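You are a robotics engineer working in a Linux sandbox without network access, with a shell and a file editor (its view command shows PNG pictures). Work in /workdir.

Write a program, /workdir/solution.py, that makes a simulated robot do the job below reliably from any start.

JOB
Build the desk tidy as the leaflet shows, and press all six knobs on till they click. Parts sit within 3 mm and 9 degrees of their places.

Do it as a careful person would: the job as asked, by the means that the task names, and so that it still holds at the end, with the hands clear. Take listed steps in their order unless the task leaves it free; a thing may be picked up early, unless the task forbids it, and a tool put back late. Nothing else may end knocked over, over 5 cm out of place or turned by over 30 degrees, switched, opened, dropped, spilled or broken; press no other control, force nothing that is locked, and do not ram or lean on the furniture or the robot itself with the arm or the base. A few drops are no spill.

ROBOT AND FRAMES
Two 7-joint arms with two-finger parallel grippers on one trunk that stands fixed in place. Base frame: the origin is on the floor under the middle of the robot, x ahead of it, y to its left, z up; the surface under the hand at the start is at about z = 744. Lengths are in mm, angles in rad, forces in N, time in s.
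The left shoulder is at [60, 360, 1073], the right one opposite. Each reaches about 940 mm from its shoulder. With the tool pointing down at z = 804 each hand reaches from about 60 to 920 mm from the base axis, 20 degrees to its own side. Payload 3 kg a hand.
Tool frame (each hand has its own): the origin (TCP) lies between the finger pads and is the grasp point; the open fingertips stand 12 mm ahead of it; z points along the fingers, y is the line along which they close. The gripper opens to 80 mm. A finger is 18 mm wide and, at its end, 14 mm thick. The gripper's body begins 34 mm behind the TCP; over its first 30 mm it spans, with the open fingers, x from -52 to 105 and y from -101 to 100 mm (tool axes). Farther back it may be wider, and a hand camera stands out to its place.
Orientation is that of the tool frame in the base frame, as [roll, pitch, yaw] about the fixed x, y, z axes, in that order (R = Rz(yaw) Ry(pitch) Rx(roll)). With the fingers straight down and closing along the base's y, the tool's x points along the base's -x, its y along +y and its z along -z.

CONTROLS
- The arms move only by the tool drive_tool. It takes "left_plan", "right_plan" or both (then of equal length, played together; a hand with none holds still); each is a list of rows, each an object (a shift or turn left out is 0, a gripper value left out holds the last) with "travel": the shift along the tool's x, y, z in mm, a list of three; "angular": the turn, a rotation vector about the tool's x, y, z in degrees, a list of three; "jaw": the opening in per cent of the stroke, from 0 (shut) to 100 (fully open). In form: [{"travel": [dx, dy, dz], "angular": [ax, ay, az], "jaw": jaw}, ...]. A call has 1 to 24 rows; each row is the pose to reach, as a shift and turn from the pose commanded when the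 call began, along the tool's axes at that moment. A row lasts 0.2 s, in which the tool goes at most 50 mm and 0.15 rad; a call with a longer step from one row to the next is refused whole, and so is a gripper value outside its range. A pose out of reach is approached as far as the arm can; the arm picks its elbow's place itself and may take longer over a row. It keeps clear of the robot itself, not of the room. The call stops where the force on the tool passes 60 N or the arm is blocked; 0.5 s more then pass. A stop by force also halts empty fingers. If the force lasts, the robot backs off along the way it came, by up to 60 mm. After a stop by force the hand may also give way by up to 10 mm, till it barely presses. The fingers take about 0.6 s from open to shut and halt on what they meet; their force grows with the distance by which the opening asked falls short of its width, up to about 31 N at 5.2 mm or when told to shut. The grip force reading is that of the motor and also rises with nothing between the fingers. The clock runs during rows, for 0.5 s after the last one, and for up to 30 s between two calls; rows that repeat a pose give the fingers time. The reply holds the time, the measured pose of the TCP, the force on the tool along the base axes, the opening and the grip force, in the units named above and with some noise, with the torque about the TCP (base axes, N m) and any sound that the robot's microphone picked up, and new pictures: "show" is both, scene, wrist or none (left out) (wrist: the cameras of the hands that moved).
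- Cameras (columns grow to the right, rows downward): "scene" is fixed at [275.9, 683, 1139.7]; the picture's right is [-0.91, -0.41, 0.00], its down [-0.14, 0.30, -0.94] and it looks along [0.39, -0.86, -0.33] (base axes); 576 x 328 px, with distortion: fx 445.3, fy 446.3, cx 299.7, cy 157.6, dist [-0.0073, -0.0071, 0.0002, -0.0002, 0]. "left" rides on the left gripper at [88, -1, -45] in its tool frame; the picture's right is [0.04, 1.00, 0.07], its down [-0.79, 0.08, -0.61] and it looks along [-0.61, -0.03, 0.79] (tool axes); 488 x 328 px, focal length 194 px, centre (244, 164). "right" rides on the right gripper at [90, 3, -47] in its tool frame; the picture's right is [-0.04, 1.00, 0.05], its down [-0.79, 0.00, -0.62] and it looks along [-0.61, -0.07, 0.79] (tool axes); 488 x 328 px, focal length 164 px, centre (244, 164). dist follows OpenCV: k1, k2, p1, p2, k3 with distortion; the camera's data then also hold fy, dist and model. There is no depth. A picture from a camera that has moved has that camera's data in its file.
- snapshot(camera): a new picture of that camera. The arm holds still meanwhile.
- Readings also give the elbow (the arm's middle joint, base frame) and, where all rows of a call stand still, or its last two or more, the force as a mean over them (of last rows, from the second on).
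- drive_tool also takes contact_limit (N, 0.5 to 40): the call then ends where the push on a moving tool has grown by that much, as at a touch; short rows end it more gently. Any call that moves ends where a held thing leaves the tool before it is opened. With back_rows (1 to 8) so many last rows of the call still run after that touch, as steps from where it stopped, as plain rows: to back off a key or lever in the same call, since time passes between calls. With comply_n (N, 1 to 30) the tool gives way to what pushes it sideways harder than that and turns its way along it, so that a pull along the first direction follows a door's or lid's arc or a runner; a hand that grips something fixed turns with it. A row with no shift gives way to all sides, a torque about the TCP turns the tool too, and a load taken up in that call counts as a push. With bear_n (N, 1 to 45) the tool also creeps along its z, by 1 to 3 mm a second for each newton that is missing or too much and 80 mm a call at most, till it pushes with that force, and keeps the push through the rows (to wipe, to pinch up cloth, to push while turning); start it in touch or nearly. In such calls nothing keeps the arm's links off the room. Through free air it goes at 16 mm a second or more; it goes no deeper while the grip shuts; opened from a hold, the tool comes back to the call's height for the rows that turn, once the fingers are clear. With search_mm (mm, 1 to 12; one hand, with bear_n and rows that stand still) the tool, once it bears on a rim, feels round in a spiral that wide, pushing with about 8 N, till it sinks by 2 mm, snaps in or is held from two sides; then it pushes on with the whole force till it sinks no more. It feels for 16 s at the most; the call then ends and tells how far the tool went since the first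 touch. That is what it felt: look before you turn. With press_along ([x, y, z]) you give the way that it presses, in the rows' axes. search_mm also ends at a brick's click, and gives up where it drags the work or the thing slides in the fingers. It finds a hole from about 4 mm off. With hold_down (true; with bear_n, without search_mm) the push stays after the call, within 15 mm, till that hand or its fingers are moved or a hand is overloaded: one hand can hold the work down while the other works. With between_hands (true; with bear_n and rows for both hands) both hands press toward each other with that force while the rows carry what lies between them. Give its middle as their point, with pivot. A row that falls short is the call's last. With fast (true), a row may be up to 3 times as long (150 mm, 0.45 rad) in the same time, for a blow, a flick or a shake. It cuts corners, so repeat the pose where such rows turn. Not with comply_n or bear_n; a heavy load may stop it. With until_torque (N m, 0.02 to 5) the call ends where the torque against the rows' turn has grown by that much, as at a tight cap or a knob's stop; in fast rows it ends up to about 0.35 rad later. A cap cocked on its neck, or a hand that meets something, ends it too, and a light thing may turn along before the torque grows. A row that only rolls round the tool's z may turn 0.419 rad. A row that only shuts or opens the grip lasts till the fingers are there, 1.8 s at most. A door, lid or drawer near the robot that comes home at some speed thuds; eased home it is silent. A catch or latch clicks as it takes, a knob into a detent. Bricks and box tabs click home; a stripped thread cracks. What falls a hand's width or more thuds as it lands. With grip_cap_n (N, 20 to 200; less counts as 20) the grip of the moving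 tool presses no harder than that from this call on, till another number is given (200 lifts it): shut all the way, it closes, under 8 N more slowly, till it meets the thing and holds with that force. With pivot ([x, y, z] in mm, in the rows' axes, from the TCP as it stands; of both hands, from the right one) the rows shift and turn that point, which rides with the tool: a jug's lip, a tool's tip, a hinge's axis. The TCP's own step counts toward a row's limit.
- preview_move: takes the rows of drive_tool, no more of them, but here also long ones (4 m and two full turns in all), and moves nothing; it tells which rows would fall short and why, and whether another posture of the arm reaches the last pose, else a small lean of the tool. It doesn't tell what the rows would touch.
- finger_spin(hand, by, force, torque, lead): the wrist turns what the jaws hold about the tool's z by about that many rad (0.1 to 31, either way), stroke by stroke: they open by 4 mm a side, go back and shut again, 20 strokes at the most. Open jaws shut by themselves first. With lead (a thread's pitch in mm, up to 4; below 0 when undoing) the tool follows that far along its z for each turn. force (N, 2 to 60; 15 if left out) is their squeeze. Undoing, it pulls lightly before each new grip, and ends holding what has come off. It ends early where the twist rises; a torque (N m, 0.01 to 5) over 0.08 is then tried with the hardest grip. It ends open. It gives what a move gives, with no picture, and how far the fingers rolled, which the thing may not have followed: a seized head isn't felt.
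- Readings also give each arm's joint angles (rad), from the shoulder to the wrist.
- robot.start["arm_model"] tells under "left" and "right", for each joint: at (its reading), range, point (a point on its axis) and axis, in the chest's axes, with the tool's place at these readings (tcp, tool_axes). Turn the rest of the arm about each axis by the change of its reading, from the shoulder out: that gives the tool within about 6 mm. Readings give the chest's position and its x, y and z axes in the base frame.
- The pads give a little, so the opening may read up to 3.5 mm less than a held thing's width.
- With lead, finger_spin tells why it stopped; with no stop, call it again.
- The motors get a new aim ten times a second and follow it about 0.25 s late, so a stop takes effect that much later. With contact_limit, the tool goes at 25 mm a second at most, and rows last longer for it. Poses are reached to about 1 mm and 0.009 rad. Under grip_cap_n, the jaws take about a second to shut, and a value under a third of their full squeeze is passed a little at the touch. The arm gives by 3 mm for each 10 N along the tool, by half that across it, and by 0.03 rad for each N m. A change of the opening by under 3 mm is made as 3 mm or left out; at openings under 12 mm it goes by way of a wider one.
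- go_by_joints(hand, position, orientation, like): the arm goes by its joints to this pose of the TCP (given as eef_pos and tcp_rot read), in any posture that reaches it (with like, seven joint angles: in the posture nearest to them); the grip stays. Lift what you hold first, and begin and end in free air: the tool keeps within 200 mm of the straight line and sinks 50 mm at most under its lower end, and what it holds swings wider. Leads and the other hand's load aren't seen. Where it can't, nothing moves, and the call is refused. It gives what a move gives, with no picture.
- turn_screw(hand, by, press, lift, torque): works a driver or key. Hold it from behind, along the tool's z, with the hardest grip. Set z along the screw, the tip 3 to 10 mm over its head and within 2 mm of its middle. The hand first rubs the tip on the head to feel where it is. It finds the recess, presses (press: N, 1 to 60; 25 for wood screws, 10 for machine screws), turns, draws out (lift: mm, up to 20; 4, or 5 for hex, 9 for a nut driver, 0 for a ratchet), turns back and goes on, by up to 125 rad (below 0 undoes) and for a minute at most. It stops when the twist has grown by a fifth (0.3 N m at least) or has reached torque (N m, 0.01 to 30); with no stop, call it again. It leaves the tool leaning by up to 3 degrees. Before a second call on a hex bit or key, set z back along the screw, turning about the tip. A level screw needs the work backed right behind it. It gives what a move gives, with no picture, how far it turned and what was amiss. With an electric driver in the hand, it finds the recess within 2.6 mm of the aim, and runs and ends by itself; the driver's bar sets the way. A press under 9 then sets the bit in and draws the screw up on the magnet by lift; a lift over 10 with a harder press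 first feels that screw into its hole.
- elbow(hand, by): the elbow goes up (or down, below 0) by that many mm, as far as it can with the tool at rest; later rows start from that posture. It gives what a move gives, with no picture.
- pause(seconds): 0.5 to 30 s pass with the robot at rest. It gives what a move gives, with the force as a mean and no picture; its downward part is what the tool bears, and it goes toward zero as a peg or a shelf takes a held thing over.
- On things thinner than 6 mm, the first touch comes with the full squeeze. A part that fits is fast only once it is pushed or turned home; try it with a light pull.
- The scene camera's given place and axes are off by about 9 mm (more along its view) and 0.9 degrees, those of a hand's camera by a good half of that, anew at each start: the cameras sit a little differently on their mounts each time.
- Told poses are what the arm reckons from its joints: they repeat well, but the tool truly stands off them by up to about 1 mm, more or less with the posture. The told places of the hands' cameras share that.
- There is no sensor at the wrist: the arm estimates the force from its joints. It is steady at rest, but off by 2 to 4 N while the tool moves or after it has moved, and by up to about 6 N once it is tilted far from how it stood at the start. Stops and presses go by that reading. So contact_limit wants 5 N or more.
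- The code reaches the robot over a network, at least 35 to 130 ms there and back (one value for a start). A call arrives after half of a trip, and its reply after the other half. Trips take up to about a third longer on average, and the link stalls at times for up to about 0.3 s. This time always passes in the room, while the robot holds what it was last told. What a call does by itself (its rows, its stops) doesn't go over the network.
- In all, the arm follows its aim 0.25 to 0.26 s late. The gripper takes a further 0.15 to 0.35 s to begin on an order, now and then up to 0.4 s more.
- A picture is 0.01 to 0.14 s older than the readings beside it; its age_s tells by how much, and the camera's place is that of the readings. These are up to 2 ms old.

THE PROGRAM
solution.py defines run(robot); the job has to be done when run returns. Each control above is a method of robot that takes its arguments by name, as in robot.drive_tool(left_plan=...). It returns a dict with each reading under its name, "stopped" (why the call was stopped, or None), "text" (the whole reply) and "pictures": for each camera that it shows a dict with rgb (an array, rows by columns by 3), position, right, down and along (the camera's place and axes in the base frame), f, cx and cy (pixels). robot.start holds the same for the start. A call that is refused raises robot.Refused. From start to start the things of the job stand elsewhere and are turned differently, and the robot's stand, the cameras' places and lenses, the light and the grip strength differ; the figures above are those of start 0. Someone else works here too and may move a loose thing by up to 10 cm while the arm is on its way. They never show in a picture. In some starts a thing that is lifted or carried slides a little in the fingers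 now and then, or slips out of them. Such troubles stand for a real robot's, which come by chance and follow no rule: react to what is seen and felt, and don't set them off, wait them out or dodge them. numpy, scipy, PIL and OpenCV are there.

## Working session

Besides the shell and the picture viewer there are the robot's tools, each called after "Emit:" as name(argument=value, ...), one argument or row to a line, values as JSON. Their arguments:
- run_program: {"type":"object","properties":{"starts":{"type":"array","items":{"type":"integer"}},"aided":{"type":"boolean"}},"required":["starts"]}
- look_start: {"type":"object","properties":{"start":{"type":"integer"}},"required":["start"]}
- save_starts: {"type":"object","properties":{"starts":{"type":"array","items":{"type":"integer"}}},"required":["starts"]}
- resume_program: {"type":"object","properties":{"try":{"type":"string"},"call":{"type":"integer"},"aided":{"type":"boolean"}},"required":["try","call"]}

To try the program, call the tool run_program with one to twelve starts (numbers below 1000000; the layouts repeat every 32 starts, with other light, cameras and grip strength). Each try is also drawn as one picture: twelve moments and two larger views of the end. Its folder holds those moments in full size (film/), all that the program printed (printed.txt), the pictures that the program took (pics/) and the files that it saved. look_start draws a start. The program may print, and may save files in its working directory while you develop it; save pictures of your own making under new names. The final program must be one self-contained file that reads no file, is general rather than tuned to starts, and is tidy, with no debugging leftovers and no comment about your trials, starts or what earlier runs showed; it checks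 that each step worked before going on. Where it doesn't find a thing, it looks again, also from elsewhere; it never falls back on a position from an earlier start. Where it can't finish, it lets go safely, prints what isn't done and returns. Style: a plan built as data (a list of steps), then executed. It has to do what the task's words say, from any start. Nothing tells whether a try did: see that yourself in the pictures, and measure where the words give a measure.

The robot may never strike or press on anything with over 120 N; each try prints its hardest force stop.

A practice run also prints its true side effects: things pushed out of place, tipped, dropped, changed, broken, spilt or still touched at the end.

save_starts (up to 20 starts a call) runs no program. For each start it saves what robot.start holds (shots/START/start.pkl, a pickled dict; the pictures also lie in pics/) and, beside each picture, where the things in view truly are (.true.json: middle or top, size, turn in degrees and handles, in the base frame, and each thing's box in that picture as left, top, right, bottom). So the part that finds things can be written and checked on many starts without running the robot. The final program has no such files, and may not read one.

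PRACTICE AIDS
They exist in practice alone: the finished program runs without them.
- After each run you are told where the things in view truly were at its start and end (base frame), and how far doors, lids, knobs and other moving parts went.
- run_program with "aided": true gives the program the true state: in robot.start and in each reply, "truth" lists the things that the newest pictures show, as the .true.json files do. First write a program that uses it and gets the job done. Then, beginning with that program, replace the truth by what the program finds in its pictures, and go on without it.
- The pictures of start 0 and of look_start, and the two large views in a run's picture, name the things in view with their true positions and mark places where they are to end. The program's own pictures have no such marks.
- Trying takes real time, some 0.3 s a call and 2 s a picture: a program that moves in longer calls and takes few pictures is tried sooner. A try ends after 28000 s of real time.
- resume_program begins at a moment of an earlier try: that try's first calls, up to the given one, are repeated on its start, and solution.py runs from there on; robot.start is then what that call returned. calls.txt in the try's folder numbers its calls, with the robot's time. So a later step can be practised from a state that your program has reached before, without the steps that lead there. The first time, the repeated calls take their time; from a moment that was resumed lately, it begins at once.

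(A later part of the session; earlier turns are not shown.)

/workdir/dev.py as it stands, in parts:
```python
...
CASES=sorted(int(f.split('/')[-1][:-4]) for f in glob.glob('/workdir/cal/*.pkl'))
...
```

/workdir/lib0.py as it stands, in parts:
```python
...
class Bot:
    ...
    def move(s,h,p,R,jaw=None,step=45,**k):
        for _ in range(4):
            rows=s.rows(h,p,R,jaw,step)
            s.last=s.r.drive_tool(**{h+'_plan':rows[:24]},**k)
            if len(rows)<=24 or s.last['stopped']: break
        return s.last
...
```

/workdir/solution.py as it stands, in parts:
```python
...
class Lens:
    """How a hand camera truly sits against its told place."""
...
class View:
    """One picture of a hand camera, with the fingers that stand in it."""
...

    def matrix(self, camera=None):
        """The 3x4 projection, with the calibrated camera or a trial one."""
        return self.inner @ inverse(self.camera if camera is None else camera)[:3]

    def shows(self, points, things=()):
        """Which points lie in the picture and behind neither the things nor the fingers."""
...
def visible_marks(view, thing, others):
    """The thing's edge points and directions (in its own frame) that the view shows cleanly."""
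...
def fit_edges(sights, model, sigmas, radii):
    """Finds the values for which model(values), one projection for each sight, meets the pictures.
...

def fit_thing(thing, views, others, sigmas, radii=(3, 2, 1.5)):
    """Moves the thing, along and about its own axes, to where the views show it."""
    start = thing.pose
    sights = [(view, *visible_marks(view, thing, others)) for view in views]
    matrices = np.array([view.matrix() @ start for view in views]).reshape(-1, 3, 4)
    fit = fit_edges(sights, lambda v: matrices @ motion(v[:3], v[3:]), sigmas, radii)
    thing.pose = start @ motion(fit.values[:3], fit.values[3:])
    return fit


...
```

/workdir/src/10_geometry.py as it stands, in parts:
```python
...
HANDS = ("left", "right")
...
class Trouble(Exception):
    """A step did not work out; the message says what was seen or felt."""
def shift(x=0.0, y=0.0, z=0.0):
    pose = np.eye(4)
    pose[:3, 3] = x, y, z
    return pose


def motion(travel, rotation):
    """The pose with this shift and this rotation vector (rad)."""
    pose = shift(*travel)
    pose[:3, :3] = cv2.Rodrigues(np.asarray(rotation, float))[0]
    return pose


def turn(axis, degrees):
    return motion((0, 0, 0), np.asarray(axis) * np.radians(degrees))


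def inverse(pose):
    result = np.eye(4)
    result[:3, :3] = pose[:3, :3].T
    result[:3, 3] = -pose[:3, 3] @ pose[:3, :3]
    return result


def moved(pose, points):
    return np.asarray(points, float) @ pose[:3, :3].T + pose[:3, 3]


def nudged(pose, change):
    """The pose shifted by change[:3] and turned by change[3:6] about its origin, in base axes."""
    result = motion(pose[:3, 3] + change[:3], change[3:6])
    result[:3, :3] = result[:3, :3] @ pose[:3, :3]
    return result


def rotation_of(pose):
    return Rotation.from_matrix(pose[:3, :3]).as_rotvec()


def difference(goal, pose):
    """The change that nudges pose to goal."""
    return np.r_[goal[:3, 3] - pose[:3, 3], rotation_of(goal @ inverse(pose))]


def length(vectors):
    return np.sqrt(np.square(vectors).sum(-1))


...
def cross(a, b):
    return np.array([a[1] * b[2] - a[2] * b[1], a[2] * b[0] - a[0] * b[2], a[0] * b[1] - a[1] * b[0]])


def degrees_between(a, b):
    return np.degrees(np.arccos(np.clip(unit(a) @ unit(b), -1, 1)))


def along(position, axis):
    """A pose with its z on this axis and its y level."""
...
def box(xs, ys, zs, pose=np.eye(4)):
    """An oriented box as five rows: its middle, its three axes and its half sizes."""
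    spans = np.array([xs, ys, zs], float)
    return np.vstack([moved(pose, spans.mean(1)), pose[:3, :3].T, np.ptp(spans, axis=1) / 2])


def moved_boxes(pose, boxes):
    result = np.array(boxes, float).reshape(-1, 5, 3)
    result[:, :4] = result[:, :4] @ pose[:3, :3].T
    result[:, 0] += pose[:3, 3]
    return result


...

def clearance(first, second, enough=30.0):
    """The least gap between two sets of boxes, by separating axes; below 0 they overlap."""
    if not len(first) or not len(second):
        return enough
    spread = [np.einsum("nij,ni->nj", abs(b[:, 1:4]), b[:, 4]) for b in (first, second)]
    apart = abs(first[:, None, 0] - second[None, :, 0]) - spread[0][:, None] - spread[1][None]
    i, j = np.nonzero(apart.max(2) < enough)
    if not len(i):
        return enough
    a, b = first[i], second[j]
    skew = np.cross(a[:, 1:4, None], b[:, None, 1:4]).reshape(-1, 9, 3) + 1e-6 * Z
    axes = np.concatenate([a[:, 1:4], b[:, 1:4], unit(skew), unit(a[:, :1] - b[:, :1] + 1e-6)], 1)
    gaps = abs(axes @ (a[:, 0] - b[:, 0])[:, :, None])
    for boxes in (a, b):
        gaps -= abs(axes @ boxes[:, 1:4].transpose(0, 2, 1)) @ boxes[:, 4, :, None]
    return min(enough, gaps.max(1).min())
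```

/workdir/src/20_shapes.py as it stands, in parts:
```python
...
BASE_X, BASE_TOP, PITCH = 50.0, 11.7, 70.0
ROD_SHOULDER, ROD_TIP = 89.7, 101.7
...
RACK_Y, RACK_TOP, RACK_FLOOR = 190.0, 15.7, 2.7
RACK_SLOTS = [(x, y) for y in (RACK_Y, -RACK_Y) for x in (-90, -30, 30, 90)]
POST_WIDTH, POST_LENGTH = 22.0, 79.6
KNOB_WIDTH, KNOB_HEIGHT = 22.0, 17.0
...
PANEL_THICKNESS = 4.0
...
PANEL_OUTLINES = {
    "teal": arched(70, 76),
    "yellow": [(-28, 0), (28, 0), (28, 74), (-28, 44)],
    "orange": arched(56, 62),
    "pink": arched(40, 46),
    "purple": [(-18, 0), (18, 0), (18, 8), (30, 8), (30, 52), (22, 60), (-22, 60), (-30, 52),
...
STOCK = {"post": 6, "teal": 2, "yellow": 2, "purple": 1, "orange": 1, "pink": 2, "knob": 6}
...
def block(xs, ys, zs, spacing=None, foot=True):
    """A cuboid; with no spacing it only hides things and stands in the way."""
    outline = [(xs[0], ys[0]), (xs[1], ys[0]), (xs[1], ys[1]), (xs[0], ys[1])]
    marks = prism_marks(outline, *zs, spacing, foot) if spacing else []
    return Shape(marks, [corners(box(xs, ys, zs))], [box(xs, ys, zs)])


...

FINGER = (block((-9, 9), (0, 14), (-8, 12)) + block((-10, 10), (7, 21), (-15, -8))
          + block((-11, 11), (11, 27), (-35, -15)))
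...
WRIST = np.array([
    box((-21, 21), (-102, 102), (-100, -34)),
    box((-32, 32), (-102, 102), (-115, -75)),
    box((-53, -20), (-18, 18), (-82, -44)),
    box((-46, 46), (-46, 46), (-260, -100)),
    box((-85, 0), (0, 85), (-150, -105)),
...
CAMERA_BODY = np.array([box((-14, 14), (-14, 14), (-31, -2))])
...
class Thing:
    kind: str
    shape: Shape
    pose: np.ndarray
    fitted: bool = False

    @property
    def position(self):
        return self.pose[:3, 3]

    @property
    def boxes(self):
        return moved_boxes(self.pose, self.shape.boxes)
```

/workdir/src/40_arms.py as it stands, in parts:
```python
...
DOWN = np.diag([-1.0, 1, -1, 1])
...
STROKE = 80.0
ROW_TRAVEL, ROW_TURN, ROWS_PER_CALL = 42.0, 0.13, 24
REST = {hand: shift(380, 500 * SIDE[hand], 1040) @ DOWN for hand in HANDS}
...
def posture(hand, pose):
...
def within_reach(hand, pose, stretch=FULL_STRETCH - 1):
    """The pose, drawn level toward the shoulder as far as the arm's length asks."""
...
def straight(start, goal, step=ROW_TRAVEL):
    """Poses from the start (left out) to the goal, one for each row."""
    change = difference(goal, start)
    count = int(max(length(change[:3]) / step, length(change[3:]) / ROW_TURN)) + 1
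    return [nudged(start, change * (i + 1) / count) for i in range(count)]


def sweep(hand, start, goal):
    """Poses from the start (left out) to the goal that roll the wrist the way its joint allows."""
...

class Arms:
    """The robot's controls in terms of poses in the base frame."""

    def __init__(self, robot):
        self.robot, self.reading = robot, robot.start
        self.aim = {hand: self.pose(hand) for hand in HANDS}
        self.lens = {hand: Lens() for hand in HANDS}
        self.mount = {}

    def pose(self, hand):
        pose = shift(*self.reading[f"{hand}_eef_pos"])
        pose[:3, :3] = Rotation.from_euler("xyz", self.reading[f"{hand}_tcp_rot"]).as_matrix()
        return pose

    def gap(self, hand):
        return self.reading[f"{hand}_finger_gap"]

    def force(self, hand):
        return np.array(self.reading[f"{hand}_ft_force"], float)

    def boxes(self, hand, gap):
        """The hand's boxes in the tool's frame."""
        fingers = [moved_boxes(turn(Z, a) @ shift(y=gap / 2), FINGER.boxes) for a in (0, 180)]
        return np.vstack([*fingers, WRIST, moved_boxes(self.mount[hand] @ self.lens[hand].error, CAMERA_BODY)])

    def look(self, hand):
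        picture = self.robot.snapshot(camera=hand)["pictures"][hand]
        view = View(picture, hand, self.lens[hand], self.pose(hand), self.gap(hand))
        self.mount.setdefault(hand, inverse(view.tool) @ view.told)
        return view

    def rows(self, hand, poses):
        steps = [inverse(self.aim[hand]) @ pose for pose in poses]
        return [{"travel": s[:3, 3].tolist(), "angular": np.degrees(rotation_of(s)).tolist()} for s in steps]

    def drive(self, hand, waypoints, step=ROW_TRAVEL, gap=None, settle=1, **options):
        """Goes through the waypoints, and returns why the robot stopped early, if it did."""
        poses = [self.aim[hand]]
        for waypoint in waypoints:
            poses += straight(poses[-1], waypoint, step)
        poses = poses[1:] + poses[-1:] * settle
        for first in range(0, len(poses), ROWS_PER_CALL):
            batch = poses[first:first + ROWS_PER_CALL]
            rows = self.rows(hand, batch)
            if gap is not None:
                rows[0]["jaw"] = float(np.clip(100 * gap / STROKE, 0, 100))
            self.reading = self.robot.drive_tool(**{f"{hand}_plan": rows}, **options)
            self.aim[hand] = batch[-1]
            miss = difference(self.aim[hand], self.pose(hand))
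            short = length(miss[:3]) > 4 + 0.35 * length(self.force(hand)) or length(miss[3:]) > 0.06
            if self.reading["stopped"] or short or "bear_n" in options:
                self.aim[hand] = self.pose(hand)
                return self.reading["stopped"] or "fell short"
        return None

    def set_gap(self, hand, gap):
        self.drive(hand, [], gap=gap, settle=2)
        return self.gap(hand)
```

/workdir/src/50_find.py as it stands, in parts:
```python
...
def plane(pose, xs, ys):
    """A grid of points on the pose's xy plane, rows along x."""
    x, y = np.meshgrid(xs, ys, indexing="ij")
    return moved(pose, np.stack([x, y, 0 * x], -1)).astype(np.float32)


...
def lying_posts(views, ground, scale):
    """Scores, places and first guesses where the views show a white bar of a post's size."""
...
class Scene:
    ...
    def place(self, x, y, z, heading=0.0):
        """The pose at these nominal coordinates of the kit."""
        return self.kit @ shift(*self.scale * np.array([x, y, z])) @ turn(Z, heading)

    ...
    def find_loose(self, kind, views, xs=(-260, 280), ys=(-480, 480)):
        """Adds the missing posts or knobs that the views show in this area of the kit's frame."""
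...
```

```bash
cd /workdir
python - <<'E'
p='src/30_fit.py'; s=open(p).read()
i=s.index('def fit_thing')
s=s[:i]+'''def fit_thing(thing, views, others, sigmas, radii=(3, 2, 1.5), frame=None):
    """Moves the thing, along and about its own axes or the frame's, to where the views show it."""
    frame = thing.pose if frame is None else frame
    within = inverse(frame) @ thing.pose
    sights = [(view, *visible_marks(view, thing, others)) for view in views]
    matrices = np.array([view.matrix() @ frame for view in views]).reshape(-1, 3, 4)
    fit = fit_edges(sights, lambda v: matrices @ (motion(v[:3], v[3:]) @ within), sigmas, radii)
    thing.pose = frame @ motion(fit.values[:3], fit.values[3:]) @ within
    return fit


def register(view, anchors, others, radii=(2.5, 1.5, 1.5)):
    """Corrects the view's told pose by the things of known place that it shows."""
    marks = [(thing.pose, *visible_marks(view, thing, others)) for thing in anchors]
    points = np.vstack([moved(pose, places) for pose, places, _ in marks])
    directions = np.vstack([ways @ pose[:3, :3].T for pose, _, ways in marks])
    mount = inverse(view.tool) @ view.camera
    fit = fit_edges([(view, points, directions)], lambda v: [view.matrix(nudged(view.tool, v) @ mount)],
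                    [0.5] * 3 + [0.002] * 3, radii)
    view.move(nudged(view.tool, fit.values) @ inverse(view.tool))
    return fit


'''
s=s.replace('''    def matrix(self''','''    def move(self, change):
        self.told, self.tool = change @ self.told, change @ self.tool
        for thing in self.gripper:
            thing.pose = change @ thing.pose

    def matrix(self''')
open(p,'w').write(s)
p='src/20_shapes.py'; s=open(p).read()
s=s.replace("    fitted: bool = False\n","    built_in: bool = False\n")
s=s.replace('''    @property
    def boxes(self):''','''    @property
    def middle(self):
        return self.boxes[:, 0].mean(0)

    @property
    def boxes(self):''')
open(p,'w').write(s)
p='src/10_geometry.py'; s=open(p).read()
s=s.replace('''def clearance(''','''def heights(boxes):
    """The lowest and the highest level of a set of boxes."""
    spread = (abs(boxes[:, 1:4, 2]) * boxes[:, 4]).sum(1)
    return (boxes[:, 0, 2] - spread).min(), (boxes[:, 0, 2] + spread).max()


def clearance(''')
open(p,'w').write(s)
p='src/40_arms.py'; s=open(p).read()
i=s.index('class Arms')
s=s[:i]+'''class Arms:
    """The robot's controls in terms of poses in the base frame."""

    def __init__(self, robot):
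        self.robot, self.reading = robot, robot.start
        self.bias = {hand: np.zeros(6) for hand in HANDS}
        self.aim = {hand: self.pose(hand) for hand in HANDS}
        self.lens = {hand: Lens() for hand in HANDS}
        self.mount = {}

    def told_pose(self, hand):
        pose = shift(*self.reading[f"{hand}_eef_pos"])
        pose[:3, :3] = Rotation.from_euler("xyz", self.reading[f"{hand}_tcp_rot"]).as_matrix()
        return pose

    def pose(self, hand):
        return nudged(self.told_pose(hand), self.bias[hand])

    def set_pose(self, hand, seen):
        """Takes the pose that a picture has shown as the one in which the tool truly stands."""
        self.aim[hand] = seen @ inverse(self.pose(hand)) @ self.aim[hand]
        self.bias[hand] = difference(seen, self.told_pose(hand))

    def gap(self, hand):
        return self.reading[f"{hand}_finger_gap"]

    def force(self, hand):
        return np.array(self.reading[f"{hand}_ft_force"], float)

    def boxes(self, hand, gap):
        """The hand's boxes in the tool's frame."""
        fingers = [moved_boxes(turn(Z, a) @ shift(y=gap / 2), FINGER.boxes) for a in (0, 180)]
        return np.vstack([*fingers, WRIST, moved_boxes(self.mount[hand] @ self.lens[hand].error, CAMERA_BODY)])

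    def look(self, hand):
        picture = self.robot.snapshot(camera=hand)["pictures"][hand]
        view = View(picture, hand, self.lens[hand], self.told_pose(hand), self.gap(hand))
        self.mount.setdefault(hand, inverse(view.tool) @ view.told)
        return view

    def rows(self, hand, poses):
        steps = [inverse(self.aim[hand]) @ pose for pose in poses]
        return [{"travel": s[:3, 3].tolist(), "angular": np.degrees(rotation_of(s)).tolist()} for s in steps]

    def drive(self, hand, waypoints, step=ROW_TRAVEL, gap=None, settle=1, **options):
        """Goes through the waypoints, and returns why the robot stopped early, if it did."""
        poses = [self.aim[hand]]
        for waypoint in waypoints:
            poses += straight(poses[-1], waypoint, step)
        poses = poses[1:] + poses[-1:] * settle
        for first in range(0, len(poses), ROWS_PER_CALL):
            batch = poses[first:first + ROWS_PER_CALL]
            rows = self.rows(hand, batch)
            if gap is not None:
                rows[0]["jaw"] = float(np.clip(100 * gap / STROKE, 0, 100))
            self.reading = self.robot.drive_tool(**{f"{hand}_plan": rows}, **options)
            self.aim[hand] = motion(batch[-1][:3, 3], rotation_of(batch[-1]))
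            miss = difference(self.aim[hand], self.pose(hand))
            short = length(miss[:3]) > 4 + 0.35 * length(self.force(hand)) or length(miss[3:]) > 0.06
            if self.reading["stopped"] or short or "bear_n" in options:
                self.aim[hand] = self.pose(hand)
                return self.reading["stopped"] or "fell short"
        return None

    def set_gap(self, hand, gap):
        self.drive(hand, [], gap=gap, settle=2)
        return self.gap(hand)


'''
open(p,'w').write(s)
E
cat > src/60_plan.py <<'E'
# ---------------------------------------------------------------- choosing grips and ways

HEADROOM = 128.0
STOPOVER_COST = 4.0


@dataclass(eq=False)
class Grip:
    """The tool's pose in a part's frame, and the part's width between the fingers."""
    tool: np.ndarray
    width: float
    cost: float


@dataclass(eq=False)
class Station:
    """A pose in which a part is taken or left.

    The tool must be able to go up from there by `rise`, the fingers open by `play` more than
    the part's width, and the part may be let go as high above the pose as one of `drops`.
    """
    pose: np.ndarray
    rise: float = 25.0
    play: float = 12.0
    drops: tuple = (0.0,)


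@dataclass(eq=False)
class Transfer:
    """One hand's move of a part, with the tool's poses at both ends."""
    part: Thing
    hand: str
    grip: Grip
    start: Station
    take: np.ndarray
    end: Station
    leave: np.ndarray
    cost: float


def symmetries(kind):
    if kind == "post":
        return [turn(X, flip) @ turn(Z, a) for flip in (0, 180) for a in range(0, 360, 90)]
    return [turn(Z, a) for a in range(0, 360, {"knob": 15, "yellow": 360}.get(kind, 180))]


def grips_for(kind, scale):
    """The ways to hold a part: from its top, with the tool tilted about the closing line."""
    def tilted(x, z, tilt, heading=0):
        return shift(x, 0, z) @ turn(Z, heading) @ turn(Y, tilt) @ DOWN

    if kind == "post":
        return [Grip(tilted(0, scale * POST_LENGTH / 2 - depth, tilt) @ shift(z=-back), scale * POST_WIDTH,
                     abs(tilt) / 40 + (depth - 7) / 25 + back / 8)
                for depth in (7, 20, 36) for tilt in range(-90, 91, 15) for back in ((0, 6) if abs(tilt) > 20 else (0,))]
    if kind == "knob":
        return [Grip(tilted(0, z, tilt) @ shift(z=-back), scale * KNOB_WIDTH, abs(tilt) / 30 + back / 6)
                for tilt in range(-180, 180, 15)
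                for z, back in ((0, 6), (np.sign(91 - abs(tilt)) * (fingertip_drop(tilt) + 1.5 - scale * KNOB_HEIGHT / 2), 0))]
    ring = np.array(PANEL_OUTLINES[kind], float)
    top = scale * ring[ring[:, 1] > 20][::-1]
    return [Grip(tilted(x, np.interp(x, *top.T) - depth, tilt, heading), scale * PANEL_THICKNESS,
                 abs(tilt) / 30 + abs(x) / 20 + (6 - depth) / 10)
            for x in (0, -12, 12) for depth in (6, 2, -1) for tilt in range(-45, 46, 15)
            for heading in ((0, 180) if kind == "yellow" else (0,))]


def fingertip_drop(tilt):
    """How far the lowest corner of a fingertip lies under the TCP at this tilt."""
    return 12 * abs(np.cos(np.radians(tilt))) + 9 * abs(np.sin(np.radians(tilt)))


def as_gripped(part):
    """The part's pose, rolled about its hole so that two of its sides face level fingers."""
    lying = abs(part.pose[2, 2]) < 0.98
    if part.kind in PANEL_OUTLINES:
        return part.pose
    if lying:
        return along(part.position, part.pose[:3, 2])
    plumb = np.r_[0, 0, 0, cross(part.pose[:3, 2], np.sign(part.pose[2, 2]) * Z)]
    return nudged(part.pose, plumb)


class Planner:
    """Finds poses and paths that the arms reach and in which the hands touch nothing."""

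    def __init__(self, scene, arms):
        self.scene, self.arms = scene, arms
        self.grips = {kind: [grip for grip in grips_for(kind, scene.scale) if self.fits_hand(kind, grip)]
                      for kind in STOCK}

    def fits_hand(self, kind, grip):
        return clearance(moved_boxes(grip.tool, WRIST), self.scene.shapes[kind].boxes) > 4

    def pose_cost(self, hand, tool, boxes, obstacles, rise):
        strain = posture(hand, tool).strain
        if strain == np.inf:
            return strain
        placed = moved_boxes(tool, boxes)
        tips = clearance(placed[:2 * len(FINGER.boxes)], obstacles, 4)
        body = clearance(placed[2 * len(FINGER.boxes):], obstacles, 12) if tips > 0.8 else 0
        if body < 2:
            return np.inf
        lean = degrees_between(tool[:3, 2], -Z)
        return max(strain, posture(hand, shift(z=rise) @ tool).strain) + (4 - tips) / 4 + 8 / body + (lean / 50) ** 2

    def options(self, part, station):
        """For each hand and grip, the cost and the best pose of the tool at the station."""
        grips, turns = self.grips[part.kind], np.array(symmetries(part.kind))
        fixed = self.scene.obstacles(part)
        fixed = fixed[[clearance(one[None], moved_boxes(station.pose, part.shape.boxes), 300) < 300 for one in fixed]]
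        costs, tools = np.full((2, len(grips)), np.inf), np.zeros((2, len(grips), 4, 4))
        for (h, hand), (g, grip) in itertools.product(enumerate(HANDS), enumerate(grips)):
            candidates = station.pose @ turns @ grip.tool
            boxes = self.arms.boxes(hand, grip.width + station.play)
            for tool in candidates[candidates[:, 2, 2] < -0.25]:
                for drop in station.drops:
                    cost = drop / 6 + self.pose_cost(hand, shift(z=drop) @ tool, boxes, fixed, station.rise - drop)
                    if cost < costs[h, g]:
                        costs[h, g], tools[h, g] = cost, shift(z=drop) @ tool
        return costs, tools

    def stopovers(self, part):
        """Free places where the part can be set down to be taken in another way."""
        scene = self.scene
        if part.kind in PANEL_OUTLINES:
            poses = [scene.place(x, y, RACK_FLOOR, a) for x, y in RACK_SLOTS for a in (90, -90)[:1 + (part.kind == "yellow")]]
            others = scene.obstacles(part, scene.mat, scene.table)
            return [Station(pose) for pose in poses if clearance(moved_boxes(pose, part.shape.boxes), others) > 12]
        spots = [(x, y, 0) for x in range(-115, 116, 23) for y in range(-300, 301, 25)]
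        if part.kind == "knob":
            spots += [(x, y, RACK_TOP) for x, y in RACK_SLOTS]
        obstacles, chosen = scene.obstacles(part), []

        def merit(spot):
            post = np.array([box((-1, 1), (-1, 1), (2, 80), scene.place(*spot))])
            around_it = obstacles[[heights(one[None])[1] > heights(post)[0] for one in obstacles]]
            room = clearance(post, around_it, 70)
            return (room - length(post[0, 0, :2] - (450, 0)) / 8) if room > 26 else -np.inf

        for value, spot in sorted(((merit(spot), spot) for spot in spots), reverse=True):
            crowded = sum(other[2] == spot[2] for other in chosen) >= 3
            if value > -np.inf and not crowded and all(length(np.subtract(spot, other)) > 70 for other in chosen):
                chosen.append(spot)
        if part.kind == "post":
            return [Station(scene.place(x, y, z + POST_LENGTH / 2, a)) for x, y, z in chosen for a in (0, 30, 60)]
        upright = [scene.place(x, y, z + KNOB_HEIGHT / 2) for x, y, z in chosen if not z]
        lying = [scene.place(x, y, z + KNOB_WIDTH / 2, a) @ turn(Y, 90) for x, y, z in chosen for a in (90, -90)
                 if part.pose[2, 2] < -0.3]
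        return [Station(pose, drops=(0, 2, 4)) for pose in upright + lying]

    def cheapest(self, part, stations, options):
        """The first transfer on the cheapest way from the first station to the last, or None."""
        grips = self.grips[part.kind]
        costs = np.array([cost for cost, _ in options])
        legs = costs[:, None] + costs[None] + [grip.cost for grip in grips] + STOPOVER_COST
        leg = legs.min((2, 3))
        remaining = np.r_[np.full(len(stations) - 1, np.inf), 0]
        for _ in range(2):
            remaining[1:] = np.minimum(remaining, (leg + remaining).min(1))[1:]
        total = leg[0] + remaining
        end = total.argmin()
        if total[end] == np.inf:
            return None
        h, g = np.unravel_index(legs[0, end].argmin(), costs.shape[1:])
        return Transfer(part, HANDS[h], grips[g], stations[0], options[0][1][h, g],
                        stations[end], options[end][1][h, g], total[end] - STOPOVER_COST)

    def choose(self, parts, goal):
        """The best next transfer that brings one of these parts toward the goal."""
        at_goal = self.options(parts[0], goal)
        parts = sorted(parts, key=lambda part: (abs(part.pose[2, 2]) < 0.9, length(part.position - goal.pose[:3, 3])))
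        for play in (14, 6):
            starts = {}
            for part in parts:
                start = Station(as_gripped(part), play=play, drops=(0, 3) if part.pose[2, 2] < 0.98 else (0,))
                starts[part] = start, self.options(part, start)
                direct = self.cheapest(part, [start, goal], [starts[part][1], at_goal])
                if direct and direct.cost < 8:
                    return direct
            for part, (start, at_start) in starts.items():
                stops = self.stopovers(part)
                options = [at_start, *(self.options(part, stop) for stop in stops), at_goal]
                transfer = self.cheapest(part, [start, *stops, goal], options)
                if transfer:
                    return transfer
        raise Trouble("no hand gets at it")

    def aloft(self, hand, tool, boxes):
        """The nearest pose in which these boxes, in the tool's frame, pass over the kit and by the leaflet."""
        leaflet = self.scene.leaflet
        tool = shift(z=max(0, self.scene.kit[2, 3] + HEADROOM - heights(moved_boxes(tool, boxes))[0])) @ tool
        for _ in range(3):
            tool = shift(*leaflet.pose[:3, 2] * (15 - clearance(moved_boxes(tool, boxes), leaflet.boxes, 15))) @ tool
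        return within_reach(hand, tool)

    def path(self, hand, goal, boxes):
        """Waypoints that go up, across and down to the goal."""
        def climb(tool):
            top = self.aloft(hand, tool, boxes)
            rise = top[2, 3] - tool[2, 3]
            return [within_reach(hand, shift(z=z) @ tool) for z in np.arange(30, rise - 10, 40)] + [top]

        up, down = climb(self.arms.aim[hand]), climb(goal)[::-1]
        across = [self.aloft(hand, tool, boxes) for tool in sweep(hand, up[-1], down[0])]
        return up + across + down[1:] + [goal]


E
cat >> dev.py <<'E'
class FakeArms(Arms):
    def __init__(s,V):
        s.lens={v.hand:v.lens for v in V}; s.mount={v.hand:inverse(v.tool)@v.told for v in V}; s.aim=dict(REST)
def tdesc(S,T):
    L=inverse(S.kit)@T; return '%s lean%d hd%d'%((L[:3,3]/S.scale).round().astype(int).tolist(),degrees_between(L[:3,2],-Z)*(1 if L[2,0]<0 else -1),np.degrees(np.arctan2(-L[0,1],L[1,1])))
E
cat > src/80_steps.py <<'E'
# ---------------------------------------------------------------- the plan


@dataclass
class Step:
    """A part and its seat, in the kit's nominal coordinates; it enters `depth` above the seat."""
    name: str
    kind: str
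    seat: tuple
    heading: float
    depth: float


BACK, FRONT = BASE_X + PITCH / 2, BASE_X - PITCH / 2
POST_TOP = BASE_TOP + POST_LENGTH
CORNERS = {"back middle": (BACK, 0), "back left": (BACK, PITCH), "back right": (BACK, -PITCH),
           "front middle": (FRONT, 0), "front right": (FRONT, -PITCH), "front left": (FRONT, PITCH)}
PLAN = [
    *(Step(f"{name} post", "post", (x, y, BASE_TOP + POST_LENGTH / 2), 0, ROD_TIP - BASE_TOP)
      for name, (x, y) in CORNERS.items()),
    Step("left teal back panel", "teal", (BACK, PITCH / 2, BASE_TOP), 90, POST_LENGTH),
    Step("right teal back panel", "teal", (BACK, -PITCH / 2, BASE_TOP), 90, POST_LENGTH),
    Step("left yellow side panel", "yellow", (BASE_X, PITCH, BASE_TOP), 0, POST_LENGTH),
    Step("right yellow side panel", "yellow", (BASE_X, -PITCH, BASE_TOP), 0, POST_LENGTH),
    Step("purple divider", "purple", (BASE_X, -PITCH / 2, BASE_TOP - 8), 90, 8),
    Step("orange middle panel", "orange", (BASE_X, 0, BASE_TOP), 0, POST_LENGTH),
    Step("left pink front panel", "pink", (FRONT, PITCH / 2, BASE_TOP), 90, POST_LENGTH),
    Step("right pink front panel", "pink", (FRONT, -PITCH / 2, BASE_TOP), 90, POST_LENGTH),
    *(Step(f"{name} knob", "knob", (x, y, POST_TOP + KNOB_HEIGHT / 2), 0, ROD_TIP - POST_TOP)
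      for name, (x, y) in CORNERS.items()),
]


E
cat > m16.py <<'E'
from dev import *
for n in [int(a) for a in sys.argv[1:]] or CASES:
    V,S,T=scene(n); P=Planner(S,FakeArms(V)); t0=time.time(); out=''
    for st in PLAN:
        goal=Station(S.place(*st.seat,st.heading),st.depth*S.scale+14,5,(0,) if st.kind in('knob','purple') else (0,5,10))
        for k in range(4):
            loose=[p for p in S.parts if p.kind==st.kind and not p.built_in]
            try: tr=P.choose(loose,goal)
            except Trouble as e: print('  FAIL',st.name,[tdesc(S,p.pose) for p in loose]); break
            out+='%s%s%.0f '%(st.kind[:2],tr.hand[0].upper(),tr.cost)
            if tr.cost>7 or tr.end is not goal: print('  ',st.name,tr.hand,round(tr.cost,1),tdesc(S,tr.take),'->',tdesc(S,tr.leave))
            tr.part.pose=tr.end.pose
            if tr.end is goal: tr.part.built_in=True; break
    print(n,out,round(time.time()-t0))
E
python m11.py 105 131 | cut -c1-150; python m16.py 128 127
```

```text
105 [ 3.7  1.  11.8  1. ] leaf [200. 131.] 217.0 missing {'post': 1} panel min 0.82 p1.0:92 p0.9:88 p0.9:91 p0.9:90 p0.8:92 p0.5:0 p0.4:0 p0.4:0 p0.4:
   BAD post [-231.43  -42.53   23.96] 0 0 69
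   knob tilts [1, 2, 1, 1, 3, 2]
131 [3.6 0.8 4.1 2.2] leaf [203.  85.] 217.0 missing {} panel min 0.79 p0.8:92 p0.7:90 p0.7:85 p0.7:92 p0.4:0 p0.4:0 p0.4:0 p0.4:86 p0.3:83 k0.7:98 k0
   knob tilts [3, 1, 2, 1, 0, 3]
   front right post right 12.8 [169, -235, 7] lean14 hd0 -> [-118, -45, 74] lean-75 hd120
  FAIL front left post ['[128, 112, 40] lean-179 hd90']
  FAIL purple divider ['[30, 190, 2] lean179 hd89']
   front right knob left 26.4 [-178, -129, 7] lean30 hd-40 -> [-90, 196, 34] lean-60 hd90
   front right knob right 8.0 [-90, 187, 35] lean30 hd90 -> [15, -76, 103] lean-60 hd-90
  FAIL front left knob ['[-158, 187, -3] lean-177 hd7']
128 poR2 poR2 poR1 poR2 poR13 poR1 teR3 teR1 yeR2 yeR2 orL5 piR3 piR3 knR3 knR3 knR3 knL4 knL26 knR8  44
  FAIL front left post ['[183, -22, 11] lean101 hd-1']
  FAIL purple divider ['[91, 189, 2] lean179 hd90']
   front right knob left 9.6 [-130, 343, 3] lean0 hd-91 -> [-115, 50, 17] lean0 hd-30
  FAIL front left knob ['[-166, -263, -4] lean178 hd-87']
127 poR1 poR2 poR2 poL6 poL3 teR3 teR1 yeL6 yeR2 orR2 piR3 piR4 knR2 knR3 knR4 knR3 knL10 knR2  22
```

```bash
cd /workdir && python - <<'E'
p='src/20_shapes.py'; s=open(p).read()
i=s.index('FINGER = ('); j=s.index('PALM =')
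s=s[:i]+'''FINGER = (block((-9, 9), (0, 14), (-7, 12)) + block((-11, 11), (11, 26.5), (-35, -23.5))
          + block((-10, 10), (-12, 0), (-22, 0)).placed(shift(0, 14, -5.5) @ turn(X, 34.5)))
'''+s[j:]
open(p,'w').write(s)
p='src/60_plan.py'; s=open(p).read()
i=s.index('    def choose'); j=s.index('    def aloft')
s=s[:i]+'''    def choose(self, parts, goal):
        """The next transfer that brings one of these parts toward the goal; near parts go first."""
        at_goal, found = self.options(parts[0], goal), []
        for play, part in itertools.product((14, 6), sorted(parts, key=lambda p: length(p.middle - goal.pose[:3, 3]))):
            start = Station(as_gripped(part), play=play, drops=(0, 1.5, 3, 5))
            at_start = self.options(part, start)
            transfer = self.cheapest(part, [start, goal], [at_start, at_goal])
            if at_start[0].min() < np.inf and not (transfer and transfer.cost < EASY_COST):
                stops = self.stopovers(part)
                options = [at_start, *(self.options(part, stop) for stop in stops), at_goal]
                transfer = self.cheapest(part, [start, *stops, goal], options)
            found += [transfer] if transfer else []
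            if transfer and transfer.cost < 3 * EASY_COST:
                break
        if not found:
            raise Trouble("no hand gets at it")
        return min(found, key=lambda transfer: transfer.cost - transfer.start.play / 3)

'''+s[j:]
s=s.replace("STOPOVER_COST = 4.0","STOPOVER_COST, EASY_COST = 4.0, 9.0")
s=s.replace('''                        costs[h, g], tools[h, g] = cost, shift(z=drop) @ tool
''','''                        costs[h, g], tools[h, g] = cost, shift(z=drop) @ tool
                    if cost < np.inf:
                        break
''')
s=s.replace('''            for tool in candidates[candidates[:, 2, 2] < -0.25]:
                for drop in station.drops:
                    cost = drop / 6 + self.pose_cost(hand, shift(z=drop) @ tool, boxes, fixed, station.rise - drop)
''','''            for tool in candidates[candidates[:, 2, 2] < -0.25]:
                effort = (degrees_between(tool[:3, 2], -Z) / 50) ** 2
                for height in (0, station.rise):
                    effort += posture(hand, shift(z=height) @ tool).strain / 2 if effort + 0.7 < costs[h, g] else np.inf
                for drop in station.drops if effort < costs[h, g] else ():
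                    cost = effort + drop / 4 + crowding(moved_boxes(shift(z=drop) @ tool, boxes), fixed)
''')
i=s.index('    def pose_cost'); j=s.index('    def options')
s=s[:i]+s[j:]
s=s.replace('''class Planner:''','''def crowding(hand_boxes, obstacles):
    """A cost that grows as the hand comes near the obstacles, and is infinite where it may touch."""
    tips = clearance(hand_boxes[:2 * len(FINGER.boxes)], obstacles, 4)
    body = clearance(hand_boxes[2 * len(FINGER.boxes):], obstacles, 12) if tips > 0.8 else 0
    return (4 - tips) / 4 + 8 / body if body > 2 else np.inf


class Planner:''')
open(p,'w').write(s)
s=open('m16.py').read().replace("(0,) if st.kind in('knob','purple') else (0,5,10)","{'knob':(0,),'purple':(0,3)}.get(st.kind,(0,5,10))"); open('m16.py','w').write(s)
E
cat > m17.py <<'E'
from dev import *
V,S,T=scene(105); S.log=[]; S.find_loose('post',V); print(S.log[:6])
t=[t for t in T if 'post' in t['name'] and t['tilt']>20][0]
for z in (0,-10.5):
  for sc,pt,G in lying_posts(V,plane(S.place(0,0,z),np.arange(-260,280,2),np.arange(-480,480,2)),S.scale):
    if sc>.3 or length(pt-t['centre'])<40: print(round(sc,2),moved(inverse(S.kit),pt).round(),length(pt-t['centre']).round())
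E
python m17.py; python m16.py 128 127
```

```text
[('post', np.float32(0.5227281), 0.0), ('post', np.float32(0.42642644), 0.0), ('post', np.float32(0.3988015), 0.0), ('post', np.float32(0.39331982), np.float64(0.6437691411997235)), ('post', np.float32(0.39095423), 0.0), ('post', np.float32(0.341556), np.float64(0.8765545987193033))]
0.39 [178.  64.  21.] 9.0
0.34 [170.  64.  11.] 5.0
   front middle post right 12.8 [169, -235, 7] lean14 hd0 -> [-118, -45, 74] lean-75 hd120
  FAIL front left post ['[128, 112, 40] lean-179 hd90']
   purple divider left 8.3 [30, 190, 56] lean0 hd-90 -> [-90, 190, 56] lean0 hd-90
   front left knob left 27.2 [-178, -129, 9] lean30 hd-40 -> [-90, 196, 32] lean-60 hd90
   front left knob right 7.2 [-90, 187, 34] lean30 hd90 -> [11, 74, 103] lean-60 hd135
128 poR1 poR2 poR1 poR13 poR1 poR2 teR3 teR1 yeR2 yeR2 puL8 puR3 orL6 piR4 piR4 knR3 knL3 knR3 knL3 knR3 knL27 knR7  39
  FAIL front left post ['[183, -22, 11] lean101 hd-1']
  FAIL purple divider ['[91, 189, 2] lean179 hd90']
127 poR1 poR2 poR1 poL6 poL3 teR3 teR1 yeL6 yeR2 orR2 piR4 piR4 knR2 knR3 knR3 knR3 knR3 knL3  16
```

```bash
cd /workdir && cat >> dev.py <<'E'
def why(S,P,part,pose,play=14,n=8,rise=25):
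    R=[]
    for hand in HANDS:
        for g in P.grips[part.kind]:
            for sy in symmetries(part.kind):
                T=pose@sy@g.tool
                if T[2,2]>-.25: continue
                p=posture(hand,T); B=moved_boxes(T,P.arms.boxes(hand,g.width+play))
                if p.stretch>730: continue
                c,b,o=min((clearance(b[None],o.boxes),i,o.kind) for i,b in enumerate(B) for o in S.others(part))
                R.append((min(c,3)-max(0,p.stretch-711)-(5 if p.strain>1e9 else 0),hand,tdesc(S,T),np.round([p.stretch,p.swivel,p.bend,p.roll]),round(c,1),b,o))
    for r in sorted(R,key=lambda r:-r[0])[:n]: print('    ',*r[1:])
E
cat > m18.py <<'E'
from dev import *
for n,k,xy in ((128,'post',(128,112)),(127,'post',(183,-22)),(127,'purple',(91,189))):
    V,S,T=scene(n); P=Planner(S,FakeArms(V)); p=min((p for p in S.parts if p.kind==k),key=lambda p:length(p.position-S.place(*xy,0)[:3,3])); print(n,k,p.position); why(S,P,p,as_gripped(p))
E
python m18.py
```

```text
128 post [834.98  16.21 790.76]
     left [125, 112, 77] lean-30 hd-179 [ 678.   19.   23. -150.] -2.1 6 base
     right [125, 112, 77] lean-30 hd-179 [ 704.  -29.   39. -123.] -2.1 6 base
     left [125, 112, 77] lean30 hd0 [678.  19.  23.  30.] -2.1 6 base
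     right [125, 112, 77] lean30 hd0 [704. -29.  39.  57.] -2.1 6 base
     left [128, 112, 72] lean30 hd0 [682.  18.  23.  30.] -2.1 6 base
     left [128, 112, 72] lean-30 hd-179 [ 682.   18.   23. -150.] -2.1 6 base
     right [128, 112, 72] lean30 hd0 [707. -29.  39.  56.] -2.1 6 base
     right [128, 112, 72] lean-30 hd-179 [ 707.  -29.   39. -124.] -2.1 6 base
127 post [ 865.92 -173.35  753.98]
     right [164, -23, 13] lean11 hd1 [701.  -7.  46.  32.] 7.0 9 base
     right [165, -23, 7] lean11 hd1 [703.  -7.  46.  32.] 3.0 0 table
     right [164, -23, 13] lean-11 hd-178 [ 701.   -7.   46. -148.] 0.2 11 leaflet
     right [150, -23, 11] lean-11 hd-178 [ 691.   -7.   43. -147.] -2.8 3 mat
     right [150, -23, 11] lean11 hd1 [691.  -7.  43.  33.] -2.8 0 mat
     right [151, -23, 4] lean-11 hd-178 [ 693.   -7.   43. -147.] -2.8 3 mat
     right [151, -23, 4] lean11 hd1 [693.  -7.  43.  33.] -2.8 0 mat
     right [165, -23, 7] lean-11 hd-178 [ 703.   -7.   46. -148.] -3.8 11 leaflet
127 purple [832.01  39.64 746.31]
     right [90, 177, 63] lean-44 hd-89 [710.  55.  43.  91.] 1.5 8 base
     right [90, 177, 60] lean-44 hd-89 [711.  55.  43.  91.] 0.2 9 base
     right [90, 177, 60] lean44 hd90 [711.  55.  43. -89.] -5.3 11 base
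     right [90, 177, 63] lean44 hd90 [710.  55.  43. -89.] -5.4 11 base
     right [90, 189, 63] lean-44 hd-89 [715.  53.  44.  95.] 2.0 10 base
     right [90, 189, 60] lean-44 hd-89 [716.  53.  44.  96.] 2.0 10 base
     right [90, 177, 56] lean-44 hd-89 [711.  55.  43.  91.] -2.6 9 base
     right [90, 189, 56] lean-44 hd-89 [717.  53.  45.  96.] 0.8 9 base
```

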